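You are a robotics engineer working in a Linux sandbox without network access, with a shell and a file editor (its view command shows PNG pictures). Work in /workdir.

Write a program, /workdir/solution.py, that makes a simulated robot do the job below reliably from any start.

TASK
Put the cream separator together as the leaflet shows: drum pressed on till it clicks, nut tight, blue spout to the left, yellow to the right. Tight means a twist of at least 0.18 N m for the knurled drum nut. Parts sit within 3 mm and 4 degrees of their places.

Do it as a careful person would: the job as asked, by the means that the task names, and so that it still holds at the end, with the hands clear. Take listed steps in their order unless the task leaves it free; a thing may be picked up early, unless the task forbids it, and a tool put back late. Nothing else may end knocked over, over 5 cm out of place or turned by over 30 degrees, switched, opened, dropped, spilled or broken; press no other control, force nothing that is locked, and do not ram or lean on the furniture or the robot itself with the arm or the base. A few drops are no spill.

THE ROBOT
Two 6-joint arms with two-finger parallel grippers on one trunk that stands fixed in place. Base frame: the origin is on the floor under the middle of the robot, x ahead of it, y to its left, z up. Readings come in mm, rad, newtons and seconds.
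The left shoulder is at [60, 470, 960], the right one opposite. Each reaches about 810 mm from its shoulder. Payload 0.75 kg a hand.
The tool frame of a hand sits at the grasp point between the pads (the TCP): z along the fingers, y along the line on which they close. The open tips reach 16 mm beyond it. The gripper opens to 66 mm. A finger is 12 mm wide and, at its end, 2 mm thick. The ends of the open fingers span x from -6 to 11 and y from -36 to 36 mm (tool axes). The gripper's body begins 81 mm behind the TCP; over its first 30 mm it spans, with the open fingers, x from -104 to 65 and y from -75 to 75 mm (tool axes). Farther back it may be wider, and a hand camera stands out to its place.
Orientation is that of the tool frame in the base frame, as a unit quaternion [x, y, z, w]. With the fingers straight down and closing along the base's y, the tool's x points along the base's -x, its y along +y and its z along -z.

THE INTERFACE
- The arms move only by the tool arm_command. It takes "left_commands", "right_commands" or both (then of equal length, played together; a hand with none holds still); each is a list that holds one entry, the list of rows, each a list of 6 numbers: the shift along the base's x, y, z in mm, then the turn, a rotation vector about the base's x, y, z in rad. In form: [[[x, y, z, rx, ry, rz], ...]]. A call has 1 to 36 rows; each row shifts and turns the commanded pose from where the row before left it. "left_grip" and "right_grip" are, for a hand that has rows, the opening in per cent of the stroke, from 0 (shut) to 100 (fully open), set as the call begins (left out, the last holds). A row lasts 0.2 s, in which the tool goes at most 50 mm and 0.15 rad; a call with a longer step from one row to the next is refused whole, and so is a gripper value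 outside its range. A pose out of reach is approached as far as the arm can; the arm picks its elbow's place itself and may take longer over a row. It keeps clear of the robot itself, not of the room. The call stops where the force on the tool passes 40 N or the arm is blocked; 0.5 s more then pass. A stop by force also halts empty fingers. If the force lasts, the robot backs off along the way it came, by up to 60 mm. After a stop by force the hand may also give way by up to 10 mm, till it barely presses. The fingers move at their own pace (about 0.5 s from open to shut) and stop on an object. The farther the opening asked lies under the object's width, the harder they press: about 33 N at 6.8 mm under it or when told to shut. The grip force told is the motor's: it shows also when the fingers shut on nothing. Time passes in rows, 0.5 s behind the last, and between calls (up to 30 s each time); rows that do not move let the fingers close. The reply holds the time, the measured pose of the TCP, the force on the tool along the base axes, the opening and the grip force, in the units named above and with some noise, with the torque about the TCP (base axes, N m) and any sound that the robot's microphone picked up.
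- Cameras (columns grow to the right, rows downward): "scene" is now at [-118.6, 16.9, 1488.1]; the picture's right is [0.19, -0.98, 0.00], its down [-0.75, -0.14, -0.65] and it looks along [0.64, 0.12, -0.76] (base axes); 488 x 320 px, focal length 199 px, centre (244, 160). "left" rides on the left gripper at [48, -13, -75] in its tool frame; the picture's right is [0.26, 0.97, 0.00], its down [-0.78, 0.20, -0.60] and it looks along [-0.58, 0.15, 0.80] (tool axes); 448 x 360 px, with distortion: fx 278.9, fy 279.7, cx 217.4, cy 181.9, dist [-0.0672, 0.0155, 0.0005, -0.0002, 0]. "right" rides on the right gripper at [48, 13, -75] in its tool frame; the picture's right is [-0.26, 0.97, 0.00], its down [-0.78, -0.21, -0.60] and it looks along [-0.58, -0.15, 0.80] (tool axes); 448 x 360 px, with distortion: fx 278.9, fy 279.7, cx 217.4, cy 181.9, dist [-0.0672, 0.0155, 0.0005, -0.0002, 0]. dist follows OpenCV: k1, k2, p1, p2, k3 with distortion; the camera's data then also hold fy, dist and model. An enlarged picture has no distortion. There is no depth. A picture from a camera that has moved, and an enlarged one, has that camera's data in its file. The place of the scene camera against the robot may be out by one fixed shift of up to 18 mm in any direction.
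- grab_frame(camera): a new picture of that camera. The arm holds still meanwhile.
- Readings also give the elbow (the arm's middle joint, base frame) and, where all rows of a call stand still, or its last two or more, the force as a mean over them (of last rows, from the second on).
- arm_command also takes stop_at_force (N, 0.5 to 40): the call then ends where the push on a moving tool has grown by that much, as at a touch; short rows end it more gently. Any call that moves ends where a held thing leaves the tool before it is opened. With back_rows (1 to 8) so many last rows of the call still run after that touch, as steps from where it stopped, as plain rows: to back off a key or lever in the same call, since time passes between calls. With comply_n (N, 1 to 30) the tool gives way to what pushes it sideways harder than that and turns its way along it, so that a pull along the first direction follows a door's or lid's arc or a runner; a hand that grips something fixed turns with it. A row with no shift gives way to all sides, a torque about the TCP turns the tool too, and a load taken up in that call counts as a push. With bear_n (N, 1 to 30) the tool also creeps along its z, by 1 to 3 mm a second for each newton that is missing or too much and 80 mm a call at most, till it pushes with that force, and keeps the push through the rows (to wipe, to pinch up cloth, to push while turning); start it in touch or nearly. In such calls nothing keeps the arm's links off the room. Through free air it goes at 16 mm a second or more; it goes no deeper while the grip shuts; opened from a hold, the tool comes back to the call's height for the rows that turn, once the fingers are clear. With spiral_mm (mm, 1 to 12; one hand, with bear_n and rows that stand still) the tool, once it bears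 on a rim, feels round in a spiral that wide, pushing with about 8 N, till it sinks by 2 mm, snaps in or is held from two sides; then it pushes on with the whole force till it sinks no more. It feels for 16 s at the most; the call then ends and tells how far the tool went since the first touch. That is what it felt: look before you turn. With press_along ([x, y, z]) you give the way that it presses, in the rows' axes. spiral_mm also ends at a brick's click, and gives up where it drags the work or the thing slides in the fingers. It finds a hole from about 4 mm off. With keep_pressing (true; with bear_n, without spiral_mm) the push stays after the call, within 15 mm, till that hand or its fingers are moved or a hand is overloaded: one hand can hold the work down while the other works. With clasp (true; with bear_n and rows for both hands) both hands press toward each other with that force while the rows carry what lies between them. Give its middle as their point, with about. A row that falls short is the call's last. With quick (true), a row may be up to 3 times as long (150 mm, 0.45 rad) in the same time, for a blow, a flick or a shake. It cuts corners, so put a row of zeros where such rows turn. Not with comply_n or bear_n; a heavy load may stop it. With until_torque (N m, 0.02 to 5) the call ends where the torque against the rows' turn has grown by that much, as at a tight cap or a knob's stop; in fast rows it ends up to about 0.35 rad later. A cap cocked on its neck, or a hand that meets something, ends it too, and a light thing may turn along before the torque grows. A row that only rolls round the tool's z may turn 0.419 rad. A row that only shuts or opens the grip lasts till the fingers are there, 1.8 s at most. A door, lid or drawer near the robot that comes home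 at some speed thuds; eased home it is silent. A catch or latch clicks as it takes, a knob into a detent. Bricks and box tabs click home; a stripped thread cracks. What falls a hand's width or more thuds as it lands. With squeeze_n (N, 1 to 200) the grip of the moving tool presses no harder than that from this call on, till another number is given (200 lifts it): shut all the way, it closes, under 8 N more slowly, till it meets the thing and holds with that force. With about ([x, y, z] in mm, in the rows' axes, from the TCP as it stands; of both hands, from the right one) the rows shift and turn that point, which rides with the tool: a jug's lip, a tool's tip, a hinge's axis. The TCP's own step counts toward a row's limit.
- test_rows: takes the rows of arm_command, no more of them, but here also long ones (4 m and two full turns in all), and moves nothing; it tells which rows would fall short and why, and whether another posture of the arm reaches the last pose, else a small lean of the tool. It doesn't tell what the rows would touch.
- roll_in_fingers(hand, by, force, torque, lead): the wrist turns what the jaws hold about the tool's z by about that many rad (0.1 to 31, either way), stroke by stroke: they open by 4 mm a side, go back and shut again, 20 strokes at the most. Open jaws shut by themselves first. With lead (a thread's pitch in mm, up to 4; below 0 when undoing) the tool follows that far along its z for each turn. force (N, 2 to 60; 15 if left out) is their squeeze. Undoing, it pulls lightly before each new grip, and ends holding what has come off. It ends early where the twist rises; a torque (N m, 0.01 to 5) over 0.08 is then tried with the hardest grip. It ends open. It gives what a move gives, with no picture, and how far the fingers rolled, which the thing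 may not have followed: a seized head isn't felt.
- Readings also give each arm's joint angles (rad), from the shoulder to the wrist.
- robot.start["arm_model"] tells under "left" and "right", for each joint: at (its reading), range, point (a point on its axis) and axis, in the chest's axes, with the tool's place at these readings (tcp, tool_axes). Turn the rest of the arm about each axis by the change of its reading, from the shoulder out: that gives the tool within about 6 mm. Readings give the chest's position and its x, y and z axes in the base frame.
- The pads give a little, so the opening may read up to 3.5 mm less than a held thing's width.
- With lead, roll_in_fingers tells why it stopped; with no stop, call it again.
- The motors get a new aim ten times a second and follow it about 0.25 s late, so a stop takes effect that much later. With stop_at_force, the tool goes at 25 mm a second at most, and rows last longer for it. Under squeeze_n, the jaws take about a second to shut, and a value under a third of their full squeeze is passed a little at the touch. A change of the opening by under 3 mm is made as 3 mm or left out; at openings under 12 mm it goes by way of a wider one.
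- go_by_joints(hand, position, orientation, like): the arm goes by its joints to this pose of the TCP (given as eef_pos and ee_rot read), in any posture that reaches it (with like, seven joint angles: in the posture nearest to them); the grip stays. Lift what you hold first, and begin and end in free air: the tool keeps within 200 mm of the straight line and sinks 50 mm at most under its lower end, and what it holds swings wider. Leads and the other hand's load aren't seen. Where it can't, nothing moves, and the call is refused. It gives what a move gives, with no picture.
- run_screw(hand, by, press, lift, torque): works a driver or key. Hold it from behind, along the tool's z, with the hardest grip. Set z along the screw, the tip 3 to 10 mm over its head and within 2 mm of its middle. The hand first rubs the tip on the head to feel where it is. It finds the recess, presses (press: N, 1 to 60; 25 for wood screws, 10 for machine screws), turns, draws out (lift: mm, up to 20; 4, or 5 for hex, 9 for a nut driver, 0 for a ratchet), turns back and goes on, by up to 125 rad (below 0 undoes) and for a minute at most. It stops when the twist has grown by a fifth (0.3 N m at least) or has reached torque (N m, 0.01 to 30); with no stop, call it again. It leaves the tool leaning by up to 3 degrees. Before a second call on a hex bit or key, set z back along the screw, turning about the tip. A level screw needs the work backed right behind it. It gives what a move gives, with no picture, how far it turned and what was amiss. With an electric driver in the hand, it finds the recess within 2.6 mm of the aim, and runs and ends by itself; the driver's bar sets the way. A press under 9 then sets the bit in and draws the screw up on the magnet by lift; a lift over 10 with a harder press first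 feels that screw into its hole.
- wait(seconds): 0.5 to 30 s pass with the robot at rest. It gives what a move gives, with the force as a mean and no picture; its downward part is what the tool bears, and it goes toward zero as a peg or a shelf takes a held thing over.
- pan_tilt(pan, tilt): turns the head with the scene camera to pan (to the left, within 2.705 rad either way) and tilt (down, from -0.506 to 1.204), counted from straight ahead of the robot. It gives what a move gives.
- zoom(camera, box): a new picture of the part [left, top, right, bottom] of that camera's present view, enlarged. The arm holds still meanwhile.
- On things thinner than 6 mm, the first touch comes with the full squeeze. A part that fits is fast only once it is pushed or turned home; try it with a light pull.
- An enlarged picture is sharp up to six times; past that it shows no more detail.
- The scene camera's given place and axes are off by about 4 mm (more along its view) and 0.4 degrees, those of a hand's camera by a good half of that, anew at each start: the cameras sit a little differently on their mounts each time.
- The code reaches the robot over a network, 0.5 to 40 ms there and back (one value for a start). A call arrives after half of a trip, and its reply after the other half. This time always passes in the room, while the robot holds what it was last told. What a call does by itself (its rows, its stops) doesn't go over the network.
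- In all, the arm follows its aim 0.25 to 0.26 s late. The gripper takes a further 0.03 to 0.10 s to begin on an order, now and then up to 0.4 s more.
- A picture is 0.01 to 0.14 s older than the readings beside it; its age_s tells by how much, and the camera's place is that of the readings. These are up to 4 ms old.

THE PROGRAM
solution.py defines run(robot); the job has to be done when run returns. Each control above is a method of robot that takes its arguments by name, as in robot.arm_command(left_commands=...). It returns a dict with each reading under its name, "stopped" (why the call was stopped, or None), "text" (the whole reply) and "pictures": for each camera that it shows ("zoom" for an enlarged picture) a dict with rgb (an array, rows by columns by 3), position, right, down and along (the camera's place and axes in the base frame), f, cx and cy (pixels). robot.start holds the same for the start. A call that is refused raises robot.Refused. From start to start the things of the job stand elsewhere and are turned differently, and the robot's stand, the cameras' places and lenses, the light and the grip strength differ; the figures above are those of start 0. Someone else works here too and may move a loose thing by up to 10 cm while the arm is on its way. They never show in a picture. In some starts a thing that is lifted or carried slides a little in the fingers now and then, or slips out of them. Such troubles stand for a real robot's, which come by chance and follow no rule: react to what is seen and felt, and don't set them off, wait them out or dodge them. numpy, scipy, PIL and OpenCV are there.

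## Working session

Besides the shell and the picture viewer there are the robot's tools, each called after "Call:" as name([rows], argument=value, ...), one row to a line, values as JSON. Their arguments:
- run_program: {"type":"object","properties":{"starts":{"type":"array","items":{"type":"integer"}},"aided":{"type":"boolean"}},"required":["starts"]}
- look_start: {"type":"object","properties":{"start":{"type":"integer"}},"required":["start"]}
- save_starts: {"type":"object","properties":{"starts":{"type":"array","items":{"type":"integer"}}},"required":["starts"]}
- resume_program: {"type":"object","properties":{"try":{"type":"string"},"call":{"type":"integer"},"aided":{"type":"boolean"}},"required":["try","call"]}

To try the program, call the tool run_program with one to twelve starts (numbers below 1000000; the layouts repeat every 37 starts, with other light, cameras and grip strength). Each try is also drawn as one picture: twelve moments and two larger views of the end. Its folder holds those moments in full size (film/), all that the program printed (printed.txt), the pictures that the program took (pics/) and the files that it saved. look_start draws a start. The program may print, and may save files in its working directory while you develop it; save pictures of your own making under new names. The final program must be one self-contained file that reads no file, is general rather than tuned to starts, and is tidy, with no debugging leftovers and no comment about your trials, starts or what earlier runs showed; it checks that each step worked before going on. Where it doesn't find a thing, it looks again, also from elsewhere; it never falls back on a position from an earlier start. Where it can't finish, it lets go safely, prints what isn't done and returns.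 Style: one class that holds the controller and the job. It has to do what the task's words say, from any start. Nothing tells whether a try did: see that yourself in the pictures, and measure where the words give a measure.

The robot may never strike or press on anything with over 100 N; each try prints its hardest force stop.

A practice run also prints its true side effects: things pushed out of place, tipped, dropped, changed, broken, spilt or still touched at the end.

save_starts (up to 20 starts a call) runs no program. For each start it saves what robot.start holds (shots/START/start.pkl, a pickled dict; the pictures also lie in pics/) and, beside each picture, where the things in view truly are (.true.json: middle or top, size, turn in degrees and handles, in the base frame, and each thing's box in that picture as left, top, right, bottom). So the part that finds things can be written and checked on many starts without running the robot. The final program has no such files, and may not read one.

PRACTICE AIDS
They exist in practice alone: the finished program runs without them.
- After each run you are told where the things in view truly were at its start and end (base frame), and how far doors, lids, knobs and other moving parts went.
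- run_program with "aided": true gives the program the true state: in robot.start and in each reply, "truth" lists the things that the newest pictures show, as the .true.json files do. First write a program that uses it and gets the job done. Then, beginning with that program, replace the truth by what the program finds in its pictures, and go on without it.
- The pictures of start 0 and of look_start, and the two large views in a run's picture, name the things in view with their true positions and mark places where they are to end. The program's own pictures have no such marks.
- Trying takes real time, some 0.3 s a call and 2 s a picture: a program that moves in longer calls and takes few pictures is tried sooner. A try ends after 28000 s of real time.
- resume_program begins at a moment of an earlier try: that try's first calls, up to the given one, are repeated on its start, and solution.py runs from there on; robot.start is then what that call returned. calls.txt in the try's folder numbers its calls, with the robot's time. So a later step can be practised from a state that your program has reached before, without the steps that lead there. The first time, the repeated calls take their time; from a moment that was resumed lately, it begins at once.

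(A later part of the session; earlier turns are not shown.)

```bash
cd /workdir && cat src/h_motion.py src/i_plan.py
```

```text
    # ------------------------------------------------------------ moving

    def command_for(self, hand, q, sense=0.0, push=0.0):
        """The pose to command so that the soft joints, moving in a sense, rest at q and push down."""
        links = link_frames(q)
        weight, effort = weight_torques(links), joint_torques(links, links[5][:3, 3], -push * UP)
        play = JOINT_PLAY + (0, 0.001 * abs(weight[1]), 0, 0, 0, 0)
        sense = np.clip(sense + effort / 0.1, -1, 1)
        return frame(SHOULDERS[hand]) @ link_frames(q + JOINT_GIVE * (effort - weight) + play * sense)[5]

    def send(self, hand, poses, **options):
        """Plays commanded poses as rows; tells whether they all ran."""
        rows = []
        for pose in poses:
            step = np.r_[(pose - self.aim[hand])[:3, 3], untwist(pose @ inv(self.aim[hand]))[3:]]
            count = int(max(norm(step[:3]) / 48, norm(step[3:]) / 0.145)) + 1
            rows += [(step / count).tolist()] * count
            self.aim[hand] = pose
        for first in range(0, len(rows), 36):
            self.read(self.robot.arm_command(**{hand + "_commands": [rows[first:first + 36]]}, **options))
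            if self.now["stopped"] or "out of reach" in self.now["text"]:
                for halted in SIDE if self.now["stopped"] else [hand]:
                    self.aim[halted], self.trim[halted] = self.command_for(halted, self.q[halted]), np.zeros(6)
                return False
        return True

    def drive(self, hand, path, speed=30.0, push=0.0, learn=True, **options):
        """Follows joint angles from where the arm is, at so many mm a row, easing in and out."""
        fine = [self.q[hand]]
        for q in path:
            fine += list(np.linspace(fine[-1], q, int(abs(q - fine[-1]).max() / 0.05) + 2)[1:])
        tools = [link_frames(q)[5] for q in fine]
        steps = np.array([untwist(inv(a) @ b) for a, b in zip(tools, tools[1:])])
        way = np.r_[0, np.cumsum(np.maximum(norm(steps[:, :3], axis=1) / speed, norm(steps[:, 3:], axis=1) / 0.11))]
        count = int(way[-1]) + (3 if way[-1] > 1.5 else 2)
        pace = np.minimum(np.minimum(np.arange(count), np.arange(count)[::-1]) + 1, 3)
        marks = np.cumsum(pace) / pace.sum() * way[-1]
        poses, last, sense = [], fine[0], np.zeros(6)
        for q in np.stack([np.interp(marks, way, column) for column in np.transpose(fine)], 1):
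            sense = np.clip(sense + (q - last) / (0.001, 0.001, 0.002, 0.003, 0.003, 0.004), -1, 1)
            poses.append(self.command_for(hand, q + self.trim[hand], sense, push))
            last = q
        done = self.send(hand, poses, **options)
        if done and learn:
            self.trim[hand] += 0.3 * np.clip(fine[-1] - self.q[hand], -0.012, 0.012)
        return done

    def grip(self, hand, opening, **options):
        self.opening[hand] = opening
        self.send(hand, [self.aim[hand]] * 3, **{hand + "_grip": min(100 * opening / STROKE, 100)}, **options)
        return self.now[hand + "_gripper_width"]

    def line(self, hand, start, end):
        """Joint angles along a straight move of the tool, or None if it leaves the joints' ranges."""
        step = untwist(inv(start) @ end)
        shares = np.linspace(0, 1, int(norm(step[:3]) / 8 + norm(step[3:]) / 0.1) + 2)[1:]
        path = self.solve(hand, np.array([start @ twist(share * step) for share in shares]))
        return list(path) if within_range(path, 0.08).all() else None

    def slide(self, hand, tool, speed=12.0, **options):
        """Moves the tool straight to a pose."""
        path = self.line(hand, self.tool(hand), tool)
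        return path is not None and self.drive(hand, path, speed, **options)

    def settle(self, hand, tool, sideways=0.8, upright=2.0):
        """Corrects until the tool is at a pose, within so many mm; tells whether it got near."""
        def miss():
            now = self.tool(hand)
            return norm(np.r_[(now - tool)[:3, 3] / (sideways, sideways, upright), untwist(inv(tool) @ now)[3:] / 0.02])

        for tolerance in (1, 1, 1, 1.2, 1.4, 1.7):
            if miss() < tolerance or not self.slide(hand, tool):
                break
        return miss() < 3

    # ------------------------------------------------------------ keeping clear

    def terrain(self, hand=None, without=None, extra=()):
        """Height maps of all that stands in a hand's way, with a narrow and a wide margin."""
        spots = MAP_CORNER + MAP_CELL * (np.indices(MAP_SHAPE).transpose(1, 2, 0) + 0.5)
        heights = np.where(spots[..., 0] < TRUNK_FRONT, TRUNK_TOP, self.ground(spots)).astype(np.float32)
        clouds = [moved(self.pose(name), SKINS[name]) for name in self.anchor
                  if name not in (without, "board") and self.held.get(name, "") != hand]
        if hand:
            clouds += [moved(pose, body.skin) + shift for body, pose in self.arm_bodies(OTHER[hand])
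                       for shift in ((8, 8, 8), (8, -8, 8), (-8, 8, 8), (-8, -8, 8))]
        points = np.vstack(clouds + list(extra))
        np.maximum.at(heights, map_cells(points), points[:, 2].astype(np.float32))
        return Record(narrow=cv2.dilate(heights, np.ones((3, 3))) + 1.0,
                      wide=cv2.dilate(heights, cv2.getStructuringElement(cv2.MORPH_ELLIPSE, (15, 15))) + 12.0)

    def hand_points(self, hand, width):
        """Points on a hand in tool axes, with the part that it holds."""
        finger = FINGER.skin + (0, width / 2, 0)
        palm = [body.skin + 3 * unit(body.skin - body.centre) for body in PALM + [CAMERA_CASE[hand]]]
        return np.vstack([finger, finger * (1, -1, 1)] + palm)

    def clearance(self, hand, q, points, heights):
        """How far the given points of the tool and the forearm stay above a height map."""
        links = self.links(hand, q)
        points = np.vstack([moved(links[5], points), moved(links[2], ARM_LINK.skin)])
        return (points[:, 2] - heights[map_cells(points)]).min()

    def route(self, hand, goal, opening):
        """A clear path to the joint angles: straight, or by way of raised ends."""
        if abs(goal - self.q[hand]).max() < 0.02:
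            return [goal]
        terrain = self.terrain(hand)
        points = np.vstack([self.hand_points(hand, opening)] + [
            moved(inv(self.tool(hand)) @ self.pose(name), SPARSE[name]) for name in self.held
            if self.held[name] == hand])

        def exits(q):
            tool = self.links(hand, q)[5]
            homeward = unit(np.r_[SHOULDERS[hand][:2] - tool[:2, 3], 0])
            floor = min(0, self.clearance(hand, q, points, terrain.narrow)) - 0.5
            for rise, back in EXITS:
                for aside in (0, 25, -25, 70, -70):
                    path = self.line(hand, tool, frame(rise * UP + back * homeward + aside * np.cross(UP, homeward))
                                     @ tool)
                    if (path is not None and self.clearance(hand, path[-1], points, terrain.wide) > 0
                            and all(self.clearance(hand, p, points, terrain.narrow) > floor for p in path)):
                        yield rise + back + 4 * abs(aside), path
                        break

        def free(a, b):
            return all(self.clearance(hand, q, points, terrain.wide) > 0
                       for q in np.linspace(a, b, int((abs(b - a) @ (60, 50, 35, 20, 20, 12))) + 2))

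        pairs = sorted(itertools.product(exits(self.q[hand]), exits(goal)), key=lambda pair: pair[0][0] + pair[1][0])
        for detour in ([], [PARKED[hand] * (0, 1, 1, 1, 1, 1) + (goal[0], 0, 0, 0, 0, 0)], [PARKED[hand]]):
            for (_, out), (_, back) in pairs:
                stops = [out[-1], *detour, back[-1]]
                if all(free(a, b) for a, b in zip(stops, stops[1:])):
                    return out + detour + back[::-1] + [goal]
        return None

    def travel(self, hand, goal, opening=None):
        """Takes a hand to the joint angles through free air; an empty one changes its opening there."""
        width = self.now[hand + "_gripper_width"]
        path = self.route(hand, goal, width if opening is None else opening)
        if path is None:
            return False
        if opening is not None and abs(opening - width) > 2:
            self.grip(hand, opening)
        return self.drive(hand, path)

    def park(self, hand):
        return abs(self.q[hand] - PARKED[hand]).max() < 0.1 or self.travel(hand, PARKED[hand])

    def park_both(self):
        for hand in SIDE:
            self.park(hand)

    # ------------------------------------------------------------ planning

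    def seat(self, name):
        """A part's place: on the axis of the part which takes it or, if it has play, halfway to the motor's."""
        guide = GUIDES[name] if GUIDES.get(name) in self.seated else "motor"
        middle = (self.pose(guide if name in TIGHT_FITS else "motor") + self.pose(guide))[:2, 3] / 2
        return frame((*middle, self.pose("motor")[2, 3] + SEATS[name]), (0, 0, HEADINGS.get(name, 0) + self.facing))

    def rest(self, name):
        """Where a part comes to rest when it is set on: the nut stays at the top of its thread."""
        return raised(self.seat(name), THREAD * (name == "nut"))

    def goals(self, name):
        """The poses in which a part may be set on the separator, with what speaks against each."""
        seat = self.rest(name)
        if name == "stopper":
            return [(seat @ turn, 0 if i % 18 == 0 else 20) for i, turn in enumerate(TURNS)]
        return [(seat, 0), (raised(seat, FLOAT_DROP), 5)] if name == "float" else [(seat, 0)]

    def stages(self, name, terrain):
        """Poses on free parts of the board where a part can be put down to be taken anew."""
        attitudes = TURNS[:1] if name in ROUND else TURNS[::3]
        if name == "stopper":
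            attitudes = [*TURNS[:18:2], *(attitudes @ LYING[0])]
        elif lean(self.pose(name)) > 0.8:
            attitudes = [*attitudes, *(TURNS[::3] @ frame(turn=untwist(self.pose(name))[3:]))]
        board, found = self.pose("board")[:3, 3], []
        for x, y in itertools.product(np.arange(-140, 70, 25), np.arange(-330, 331, 30)):
            for attitude in attitudes:
                shift = board + (x, y, -moved(attitude, DENSE[name])[:, 2].min())
                points = moved(attitude, SPARSE[name][:400]) + shift
                foot = points[points[:, 2] < board[2] + 3]
                if ((abs(foot - board)[:, :2] < BOARD_HALF + (15 if name in WIDE else -8)).all()
                        and terrain.wide[map_cells(points)].max() < board[2] + 13):
                    found.append(frame(shift) @ attitude)
        found.sort(key=lambda pose: pose[0, 3] + 0.4 * abs(pose[1, 3]))
        toppled = name == "stopper" and lean(self.pose(name)) > 0.8
        return [(found[i], 8.0 if toppled and lean(found[i]) < 0.8 else 4.0)
                for i in self.random.permutation(min(len(found), 800))[:150]]

    @staticmethod
    def hover_height(name, pose, terrain):
        """How far a part has to rise from a pose to be free of what is under it or reaches through it."""
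        points = moved(pose, np.vstack([SPARSE[name], SHAPES[name][0].centre]))
        return max(terrain.narrow[map_cells(points)].max() - points[:, 2].min(), 5) + 9

    def way_in(self, hand, tool, kind, terrain, part):
        """The pose from which the open hand can come straight to a grip on a part's points, if there is one."""
        points = self.hand_points(hand, kind.opening)
        there = moved(tool, points)
        if (there[:, 2] < terrain.narrow[map_cells(there)]).any() or touches(hand, tool, kind.opening, part):
            return None
        for upward in (0, 0.6, 3):
            away = unit(upward * UP - tool[:3, 2])
            path = self.line(hand, tool, frame(45 * away) @ tool)
            if (path is not None and within_range(path[-1])
                    and all(self.clearance(hand, q, points, terrain.narrow) > 0 for q in path)
                    and not any(touches(hand, frame(way * away) @ tool, kind.opening, part) for way in range(9, 46, 9))):
                return frame(45 * away) @ tool
        return None

    def terminal(self, name, pose, cost, terrain, picking=False):
        """A pose of a part at one end of a move, with what speaks against each hand, kind of grip and turn there."""
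        kinds = grips_of(name, self.covered(name))
        tools = pose @ np.array([kind.ready if picking else kind.tools for kind in kinds])
        rises = (0, 0 if self.covered(name) else self.hover_height(name, pose, terrain))
        costs = np.array([sum(strain(self.solve(hand, raised(tools, rise))) for rise in rises) for hand in SIDE])
        costs += np.array([[np.inf if kind.slewed and pose[2, 2] < 0.9 else kind.cost] for kind in kinds])
        return Record(pose=pose, tools=tools, terrain=terrain, tried=set(),
                      costs=np.where(tools[..., 2, 2] > -0.05, np.inf, costs / 2 + cost))

    def plan(self, name, limit, before=(), after=(), whim=0.0):
        """A part's next move: straight to the separator if that costs under a limit, else the cheapest way.

        Points that are to be kept clear of may be given for the time before it is taken, and after.
        A whim adds chance to the costs, so that a move which failed isn't tried in the same way again.
        """
        def pooled(ends):
            costs = np.min([end.costs for end in ends], 0)
            return costs.min(-1, keepdims=True) if name in ROUND else costs

        def leg(origin, ends):
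            """The cheapest way from one end to any of some others: at both, the end and (hand, kind, turn)."""
            total = pooled([origin]) + pooled(ends)
            hand, kind, turn = np.unravel_index(total.argmin(), total.shape)
            turns = slice(None) if name in ROUND else turn
            return [(end, (hand, kind, end.costs[hand, kind].argmin() if name in ROUND else turn))
                    for end in (origin, min(ends, key=lambda end: end.costs[hand, kind, turns].min()))]

        def clear(end, grip):
            if grip not in end.tried:
                end.tried.add(grip)
                if self.way_in(hands[grip[0]], end.tools[grip[1:]], kinds[grip[1]], end.terrain,
                               moved(end.pose, DENSE[name])) is None:
                    end.costs[grip] = np.inf
            return end.costs[grip] < np.inf

        hands, kinds = list(SIDE), grips_of(name, self.covered(name))
        later = self.terrain(without=name, extra=after)
        start = self.terminal(name, self.pose(name), 0, self.terrain(without=name, extra=before), True)
        start.costs += whim * self.random.random(start.costs.shape[:2] + (1,))
        goals, stages = [self.terminal(name, *goal, later) for goal in self.goals(name)], None
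        for _ in range(4000):
            here, onward = pooled([start]), pooled(goals)
            cost, via = (here + onward).min() if limit else np.inf, None
            if cost > limit and stages is None:
                stages = [self.terminal(name, *stage, later) for stage in self.stages(name, later)]
            for stage in stages or []:
                there = pooled([stage])
                total = (here + there).min() + (there + onward).min()
                if total < cost:
                    cost, via = total, stage
            if cost == np.inf:
                return None
            steps = leg(start, goals) if via is None else leg(start, [via]) + leg(via, goals)
            if all(clear(*step) for step in steps):
                (_, (hand, kind, turn)), (end, (_, _, end_turn)) = steps[:2]
                hold = kinds[kind].tools[turn]
                return Record(name=name, hand=hands[hand], kind=kinds[kind], start=start.pose, hold=hold,
                              tool=kinds[kind].ready[turn], final=via is None, cost=cost,
                              watched=via is None or name == "stopper",
                              goal=end.tools[kind, end_turn] @ inv(hold))
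        return None
```

```bash
cd /workdir && cat src/j_look.py src/g_find.py
```

```text
    # ------------------------------------------------------------ looking

    def snap(self, camera, box=None):
        if box is None:
            return self.robot.grab_frame(camera=camera)["pictures"][camera]
        return self.robot.zoom(camera=camera, box=[int(edge) for edge in box])["pictures"]["zoom"]

    def lens(self, camera):
        """A camera's plain picture from before, moved to where the camera is now."""
        pic, mount = self.plain[camera]
        return Record(**{**vars(pic), "given": self.reading.get(camera, np.eye(4)) @ mount})

    def focus(self, camera, points):
        """A picture that is enlarged as far as the given points allow."""
        lens = self.lens(camera)
        pixels = project(lens, moved(inv(self.camera(lens)), points))
        low, high = pixels.min(0), pixels.max(0)
        share = max(((high - low + 24) / lens.size).max(), 1 / 6 if camera == "scene" else 1 / 3)
        if share > 0.8:
            return picture(camera, self.snap(camera))
        half = np.round(lens.size * share / 2)
        middle = np.clip(np.round((low + high) / 2), half, lens.size - half)
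        return picture(camera, self.snap(camera, [*(middle - half), *(middle + half)]))

    def overview(self):
        """The whole work place from the head, put together from six enlarged pictures."""
        width, height = self.lens("scene").size // 4
        tiles = [[self.snap("scene", (left, top, left + width, top + height))
                  for left in width // 2 + width * np.arange(3)] for top in (height - 10, 2 * height - 10)]
        return picture("scene", {**tiles[0][0], "rgb": np.vstack([np.hstack([tile["rgb"] for tile in row])
                                                                  for row in tiles])})

    def loosen(self, key, spread):
        self.cov[self.slot[key], self.slot[key]] += np.diag(np.square(spread))

    def loosen_turn(self, name, point, spread):
        """Allows for a part having turned about the upright through one of its points."""
        pose = twist(self.error(name)) @ self.anchor[name][1]
        way = spread * np.r_[np.cross(moved(pose, point), pose[:3, 2]), pose[:3, 2]]
        self.cov[self.slot[name], self.slot[name]] += np.outer(way, way)

    def age(self):
        """Lets go of what was known about an arm's error in a posture that it has left."""
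        for hand in SIDE:
            change, slot = norm(self.q[hand] - self.looked_from[hand]), self.slot[hand, "slack"]
            kept = np.exp(-change / 0.4)
            self.state[slot] *= kept
            self.cov[slot] *= kept
            self.cov[:, slot] *= kept
            self.loosen((hand, "slack"), np.array(ARM_ERRORS["slack"]) * np.sqrt(1.02 - kept ** 2))
            self.loosen((hand, "joints"), np.full(6, 0.001 * np.sqrt(change)))
            self.looked_from[hand] = self.q[hand]

    def match(self, pics, name):
        """Fits all known things to the pictures; gives how well each body of one of them matches, if in view."""
        self.age()
        views, qualities = self.fit(pics, [key for key in self.anchor if key != "leaflet"]), []
        for body in SHAPES[name]:
            shares = [view.quality for view in views if view.body is body for _ in view.points]
            if len(shares) > 15:
                qualities.append(np.mean(shares))
        return qualities or [0.0]

    def look(self, name, cameras, *spreads, around=None, more=()):
        """Measures a part, allowing for wider and wider spreads until it matches well; gives how well, or 0."""
        points = moved(self.pose(name), SPARSE[name])
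        points = points if around is None else np.vstack([points, around])
        pics = [self.focus(camera, points) for camera in cameras] + list(more)
        self.age()
        state, cov, best = self.state, self.cov, None
        for spread in spreads:
            if best and name in SPOUTS and best.qualities[-1] < MATCHED < best.qualities[0]:
                self.anchor[name] = best.anchor[0], best.anchor[1] @ self.spout_turn(pics, name, self.pose(name))
            self.state, self.cov = state, cov.copy()
            self.loosen(name, spread)
            self.loosen_turn(name, np.zeros(3), 0.1 if best and name not in ROUND else 0.0)
            qualities = self.match(pics, name)
            merit = np.mean(qualities + qualities[:1])
            if best is None or merit > max(best.merit + 0.05, MATCHED):
                best = Record(qualities=qualities, merit=merit, state=self.state, cov=self.cov,
                              anchor=self.anchor[name])
            self.state, self.cov, self.anchor[name] = best.state, best.cov, best.anchor
            if min(best.qualities) > (WELL_MATCHED if spread is spreads[0] else MATCHED) and best.merit > WELL_MATCHED:
                break
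        return best.qualities[0] if best.qualities[0] > MATCHED else 0.0

    def stack_pictures(self, cameras):
        """Pictures of the whole separator, whose parts may have been pushed sideways on each other."""
        riders = [name for name in STACK if name in self.seated]
        self.loosen("motor", CREPT)
        for lowest, name in enumerate(riders):
            shear = SHEAR * (4 if GUIDES.get(name) in self.held else 1)
            self.loosen_turn(name, np.zeros(3), 0.0 if name in ROUND else shear / 60)
            for axis in (0, 1):
                rows = [self.slot[rider].start + axis for rider in riders[lowest:]]
                self.cov[np.ix_(rows, rows)] += shear ** 2
        points = np.vstack([moved(self.pose(name), SPARSE[name]) for name in ("motor", *riders)])
        return [self.focus(camera, points) for camera in cameras]

    def viewpoints(self, hand, target, distances, elevations):
        """Clear postures in which a hand's camera looks at a point, with their bearings and elevations."""
        heading = bearing(hand, frame(target))
        place, axis = map(np.array, CAMERA_MOUNT[hand])
        terrain, points, found = self.terrain(hand), self.hand_points(hand, STROKE)[::5], []
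        for swing, elevation, distance in itertools.product(np.radians(np.arange(-60, 61, 15)), elevations, distances):
            tool = tool_pointing(heading + swing, PI / 2 - elevation - np.arctan2(-axis[0], axis[2]))
            tool[:3, 3] = target - moved(tool, place + distance * unit(axis))
            q = self.solve(hand, tool)
            if strain(q) < 3 and self.clearance(hand, q, points, terrain.wide) > 15:
                found.append(Record(q=q, eye=moved(tool, place), distance=distance, swing=swing, elevation=elevation))
        return found

    def watch(self, hand, name):
        """Brings a hand to where its camera sees a part from the side, across the head's view."""
        points = moved(self.pose(name), SPARSE[name][:150])
        target, head = points.mean(0), self.camera(self.lens("scene"))[:3, 3]
        obstacles = [entry for entry in self.obstacles(self.lens(hand)) if entry[0] is not FINGER]
        foot = points[points[:, 2] < points[:, 2].min() + 20]

        def merit(view):
            seen = unhidden(foot + 3 * unit(view.eye - foot), view.eye, obstacles).mean()
            across = norm(np.cross(unit(view.eye - target), unit(head - target)))
            return 4 * min(seen, 0.4) + 2 * across - view.distance / 300 - 0.3 * strain(view.q)

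        views = self.viewpoints(hand, target, (260, 320, 400), np.radians((15, 25, 35, 45)))
        return any(self.travel(hand, view.q, STROKE) for view in sorted(views, key=merit, reverse=True)[:3])

    # ------------------------------------------------------------ taking stock

    def find_motor(self, pic):
        """Finds the motor, by which all other places are then reckoned."""
        prior = self.state.copy(), self.cov.copy()
        if not self.find("motor", [pic], [TURNS[:1]], np.array([380.0, -300]), np.array([720.0, 300])):
            return False
        motor, (self.state, self.cov) = frame((*self.pose("motor")[:2, 3], TABLE + BOARD_THICKNESS)), prior
        self.assume("motor", motor, np.zeros(6))
        self.assume("board", motor @ frame((-50, 0, 0)), (2, 2, 0, 0, 0, 0))
        self.assume("holder", motor @ frame((40, 145, 0)), (2, 2, 0, 0, 0, 0))
        self.match([pic], "motor")
        return True

    def find_loose(self, name, pics):
        """Searches the whole work place for a part in the ways that it can stand or lie."""
        middle = self.pose("board")[:2, 3]
        if name == "leaflet":
            return self.find(name, pics, [about(2, np.radians(np.arange(-24, 25, 3))) @ about(1, 0.53)],
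                             middle + (220, -500), middle + (440, 200))
        ways = [TURNS[:1]]
        if name == "stopper":
            ways = [TURNS[:18:2]] + [TURNS[::2] @ lying for lying in LYING]
        elif name in self.handled:
            ways += [TURNS[::2] @ about(0, tilt) for tilt in (*PROPPED, *TIPPED.get(name, []))]
        return self.find(name, pics, ways, middle - (215, 530), middle + (310, 530))

    def search_for(self, name, overview):
        """Looks for a part with the hands' cameras, from one place after another."""
        middle = self.pose("board")[:3, 3]
        for spot, hand in itertools.product(((170, 0, 0), (0, 250, 0), (0, -250, 0), (-100, 0, 0)), SIDE):
            views = self.viewpoints(hand, middle + spot, (380, 460), np.radians((35, 45, 55)))
            view = min(views, key=lambda view: strain(view.q) - 2 * view.elevation, default=None)
            if view and self.travel(hand, view.q, STROKE):
                pic = picture(hand, self.snap(hand))
                self.match([pic], "motor")
                found = self.find_loose(name, [pic, overview])
                self.park(hand)
                if found:
                    return True
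        return False

    def astray(self, overview):
        """The loose things whose places are unknown, or which the picture doesn't show there."""
        self.age()
        views = self.fit([overview], [name for name in self.anchor if name != "leaflet"])
        return [name for name in ("motor", *BY_SIZE) if name not in self.seated and (
            name not in self.anchor or any(view.quality < 0.3 and len(view.points) > 20 for view in views
                                           if view.body is SHAPES[name][0]))]

    def take_stock(self):
        """Looks over the work place and finds anew whatever has been moved."""
        if not self.astray(self.overview()):
            return
        self.park_both()
        overview = self.overview()
        lost = self.astray(overview)
        if "motor" in lost:
            lost.remove("motor")
            self.loosen("motor", (50, 50, 0, 0, 0, 0))
            self.match([overview], "motor")
        for name in lost:
            self.forget(name)
        for name in [name for name in lost if not self.find_loose(name, [overview])]:
            self.search_for(name, overview)

    def calibrate(self, hand):
        """Learns an arm's errors from pictures of the things taken in different postures."""
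        views = self.viewpoints(hand, self.pose("motor")[:3, 3] + 80 * UP, (340, 400), np.radians((30, 40, 50)))
        for swing, elevation in ((0, 0.87), (0.6, 0.52), (-0.6, 0.52)):
            view = min(views, default=None,
                       key=lambda view: norm((view.swing - swing, view.elevation - elevation)) + view.distance / 1e3)
            if view and self.travel(hand, view.q + (0, 0, 0, 0, 0, 0.7 * swing), STROKE):
                self.match([picture(hand, self.snap(hand))], "motor")
        self.park(hand)

    def survey(self):
        """Finds the motor and the things around it, and learns the arms' errors."""
        for hand in SIDE:
            self.drive(hand, [PARKED[hand]])
        for pan, tilt in ((0.0, 0.87), (0.12, 0.8), (-0.12, 0.8)):
            self.read(self.robot.pan_tilt(pan=pan, tilt=tilt))
            pic = picture("scene", self.snap("scene"))
            self.plain["scene"] = pic, pic.given
            overview = self.overview()
            if self.find_motor(overview):
                break
        else:
            raise Stuck("the motor was not found")
        for name in ("leaflet", *BY_SIZE):
            self.find_loose(name, [overview])
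        for hand in SIDE:
            self.calibrate(hand)

    def motor_heading(self):
        """How far the motor is turned from facing the robot, by the side edges of its dark label."""
        angles, heights = np.meshgrid(np.radians(np.arange(-55, 55.1, 0.25)), np.arange(36, 67, 2.0))
        radii = np.interp(heights, *SHAPES["motor"][0].profile[2:6, ::-1].T)
        points = moved(self.pose("motor"), np.stack([-radii * np.cos(angles), -radii * np.sin(angles), heights], -1))
        pic = self.focus("scene", points[[0, -1]].reshape(-1, 3))
        pixels = project(pic, moved(inv(self.camera(pic)), points)).astype(np.float32)
        slope = np.gradient(np.median(cv2.remap(pic.tones[..., 0], pixels, None, cv2.INTER_LINEAR), 0))
        first, last = angles[0, slope.argmin()], angles[0, slope.argmax()]
        return (first + last) / 2 if abs(last - first - LABEL_WIDTH) < 0.06 else 0.0

    # ------------------------------------------------------------ finding things

    def ground(self, points, doubt=0.0):
        """The height of the board or the table under the points; within a doubt of the edge, the table's."""
        if "board" not in self.anchor:
            return np.full(points.shape[:-1], TABLE + BOARD_THICKNESS)
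        on_board = (abs(points[..., :2] - self.pose("board")[:2, 3]) < BOARD_HALF - doubt).all(-1)
        return TABLE + BOARD_THICKNESS * on_board

    def resting(self, name, spot, attitude):
        """The pose of a part with its middle over a spot, lowered on to the ground."""
        pose = frame((*(spot[:2] - moved(attitude, SHAPES[name][0].centre)[:2]), 0)) @ attitude
        points = moved(pose, SPARSE[name])
        return raised(pose, self.ground(spot) - moved(pose, SKINS[name])[:, 2].min()
                      if np.ptp(self.ground(points)) == 0 else (self.ground(points) - points[:, 2]).max())

    def sunk(self, name, state=None):
        """How deep a part would reach into the ground where it is believed to be."""
        points = moved(self.pose(name, state), DENSE[name])
        return (self.ground(points, 2.5) - points[:, 2]).max()

    def colour(self, pic, name, state):
        camera = self.camera(pic, state)
        points = moved(self.pose(name, state), DENSE[name][:600])
        points = points + unit(camera[:3, 3] - points)
        points = points[in_picture(pic, moved(inv(camera), points))]
        points = points[unhidden(points, camera[:3, 3], self.obstacles(pic, state))]
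        if len(points) < 5:
            return None
        columns, rows = project(pic, moved(inv(camera), points)).round().astype(int).T
        red, green, blue = np.log(pic.rgb[rows, columns].mean(0) + 1)
        return np.array([(red + green + blue) / 3, red - blue, green - (red + blue) / 2])

    def colour_match(self, pic, name, state):
        colour, board = (self.colour(pic, key, state) if key in self.anchor else None for key in (name, "board"))
        if colour is None or board is None:
            return 1.0
        return 1 / (1 + norm((colour - board - COLOURS[name]) / (0.7, 0.45, 0.18)) ** 4)

    def unexplained(self, pic):
        """The picture without the edges of the things that are known already."""
        to_camera, covered = inv(self.camera(pic)), np.zeros(pic.field.shape, np.uint8)
        bodies = [(body, self.pose(name)) for name in self.anchor if name != "board" for body in SHAPES[name]]
        for hand in SIDE:
            bodies += self.arm_bodies(hand)[:2 if hand == pic.camera else None]
        for body, pose in bodies:
            points = moved(to_camera @ pose, body.skin[::len(body.skin) // 1500 + 1])
            points = points[(points[:, 2] > 25) & (abs(points[:, :2]).max(1) < 1.3 * points[:, 2])]
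            if len(points):
                cv2.fillConvexPoly(covered, cv2.convexHull(project(pic, points).round().astype(np.int32)), 1)
        field = pic.field * (cv2.dilate(covered, np.ones((5, 5))) == 0)
        return Record(**{**vars(pic), "field": field, "blurred": {}})

    def proposals(self, pic, name, attitudes, low, high):
        """The likeliest resting poses of a part within a rectangle, best first."""
        pic, camera, found = self.unexplained(pic), self.camera(pic), []
        bodies = SHAPES[name][:1] if name in SPOUTS else SHAPES[name]
        counts = np.ceil((high - low) / 160).astype(int)
        cell = (high - low) / counts
        offsets = np.stack(np.meshgrid(*(np.arange(-c / 2, c / 2, 4) for c in cell), [0]), -1).reshape(-1, 3)
        for index, attitude in itertools.product(np.ndindex(*counts), attitudes):
            spot = np.r_[low + (np.array(index) + 0.5) * cell, 0]
            pose = frame(spot - moved(attitude, bodies[0].centre)) @ attitude
            pose = raised(pose, self.ground(spot) - moved(pose, SPARSE[name])[:, 2].min())
            points, tangents = visible_outline(pic, camera, bodies, pose, as_obstacles(bodies, pose), 7)
            if len(points) < 8:
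                continue
            points = moved(pose, points)
            normals = trace(pic, camera, points, tangents @ pose[:3, :3].T)[1]
            shifts = offsets + np.outer(self.ground(spot + offsets) - self.ground(spot), UP)
            local = (moved(inv(camera), points).astype(np.float32)[:, None]
                     + (shifts @ camera[:3, :3]).astype(np.float32))
            scores = agreement(pic, project(pic, local).transpose(0, 2, 1), normals, 2.5) / (len(points) + 10)
            for _ in range(2):
                best = scores.argmax()
                found.append((scores[best], spot + offsets[best], attitude))
                scores[norm(offsets - offsets[best], axis=1) < 25] = -1
        chosen = []
        for _, spot, attitude in sorted(found, key=lambda entry: -entry[0]):
            if len(chosen) < 10 and all(norm(spot - other) > 15 or abs(attitude - turned).max() > 0.5
                                        for other, turned in chosen):
                chosen.append((spot, attitude))
        return chosen

    def spout_turn(self, pics, name, pose):
        """The turn of a spout about its axis that lays its tube where the pictures show one."""
        def score(turn):
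            trial, total, count = pose @ turn, 0.0, 10
            for pic, camera in zip(pics, cameras):
                points, tangents = visible_outline(pic, camera, SHAPES[name][1:], trial,
                                                   as_obstacles(SHAPES[name], trial), 3)
                pixels, normals, _ = trace(pic, camera, moved(trial, points), tangents @ trial[:3, :3].T)
                total, count = total + agreement(pic, pixels[..., None], normals, 2.5)[0], count + len(points)
            return total / count

        cameras = [self.camera(pic) for pic in pics]
        return max(about(2, np.radians(np.arange(0, 360, 2))), key=score)

    def guesses(self, pic, name, spot, attitude):
        """Poses near a proposal with their spreads: on the board, on the table, and across the board's edge."""
        pose = self.resting(name, spot, attitude)
        spin = 0.0 if name in ROUND and abs(attitude[2, 2]) > 0.99 else 0.1
        if name in SPOUTS:
            pose = pose @ self.spout_turn([pic], name, pose)
        if abs(attitude[2, 2]) < 0.99 and name in SEATS:
            return [(pose, (5, 5, 4, 0.15, 0.15, 0.1))]
        level = raised(pose, self.ground(spot) - moved(pose, SKINS[name])[:, 2].min())
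        flat = (5, 5, 0.3, 0.003, 0.003, spin)
        if name not in SEATS:
            return [(level, flat)]
        heights = moved(attitude, SKINS[name])[:, 2]
        foot = norm(SKINS[name][heights < heights.min() + 1, :2], axis=1).max()
        ray, found = moved(level, SHAPES[name][0].centre) - self.camera(pic)[:3, 3], []
        for floor in (TABLE, TABLE + BOARD_THICKNESS):
            shift = ray / ray[2] * (floor - self.ground(spot))
            away = (spot + shift - self.pose("board")[:3, 3])[:2]
            beyond = abs(away) - BOARD_HALF
            if beyond.max() > foot - 3 if floor == TABLE else beyond.max() < 3:
                found.append((frame(shift) @ level, flat))
        if -10 < beyond.max() < foot + 10 and foot > BOARD_THICKNESS:
            outward = np.r_[np.sign(away) * (beyond == beyond.max()), 0]
            slope = np.arctan(BOARD_THICKNESS / (foot + max(beyond.max(), 0)))
            tipped = frame(turn=slope * np.cross(UP, outward)) @ frame(turn=untwist(pose)[3:])
            found.append((self.resting(name, spot, tipped), (5, 5, 2, 0.08, 0.08, spin)))
        return found

    def find(self, name, pics, ways, low, high):
        """Searches a rectangle for a part in groups of attitudes; the first picture proposes, all judge."""
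        self.forget(name)
        best, most = None, 0.0
        for spot, attitude in [entry for way in ways for entry in self.proposals(pics[0], name, way, low, high)]:
            for pose, spread in self.guesses(pics[0], name, spot, attitude):
                self.assume(name, pose, spread)
                views = self.views(pics, [name], self.state)
                if views:
                    state = self.search(views, self.state)
                    views = self.views(pics, [name], state)
                if views:
                    state, _ = self.refine(views, state)
                    count = sum(len(view.points) for view in views)
                    quality = (sum(view.quality * len(view.points) for view in views) / count
                               * self.colour_match(pics[0], name, state))
                    evidence = (quality - 0.35) * np.sqrt(count)
                    if quality > 0.45 and evidence > max(most, 1.0) and self.sunk(name, state) < 6.5:
                        best, most = (self.pose(name, state), spread), evidence
                self.forget(name)
        if best:
            self.assume(name, best[0], np.array(best[1]) * 0.6)
            self.fit(pics, [name])
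            pivot, rest = self.anchor[name]
            ray = self.camera(pics[0])[:3, 3] - pivot[:3, 3]
            self.anchor[name] = frame(ray / ray[2] * max(self.sunk(name) - 0.5, 0)) @ pivot, rest
        return most
```

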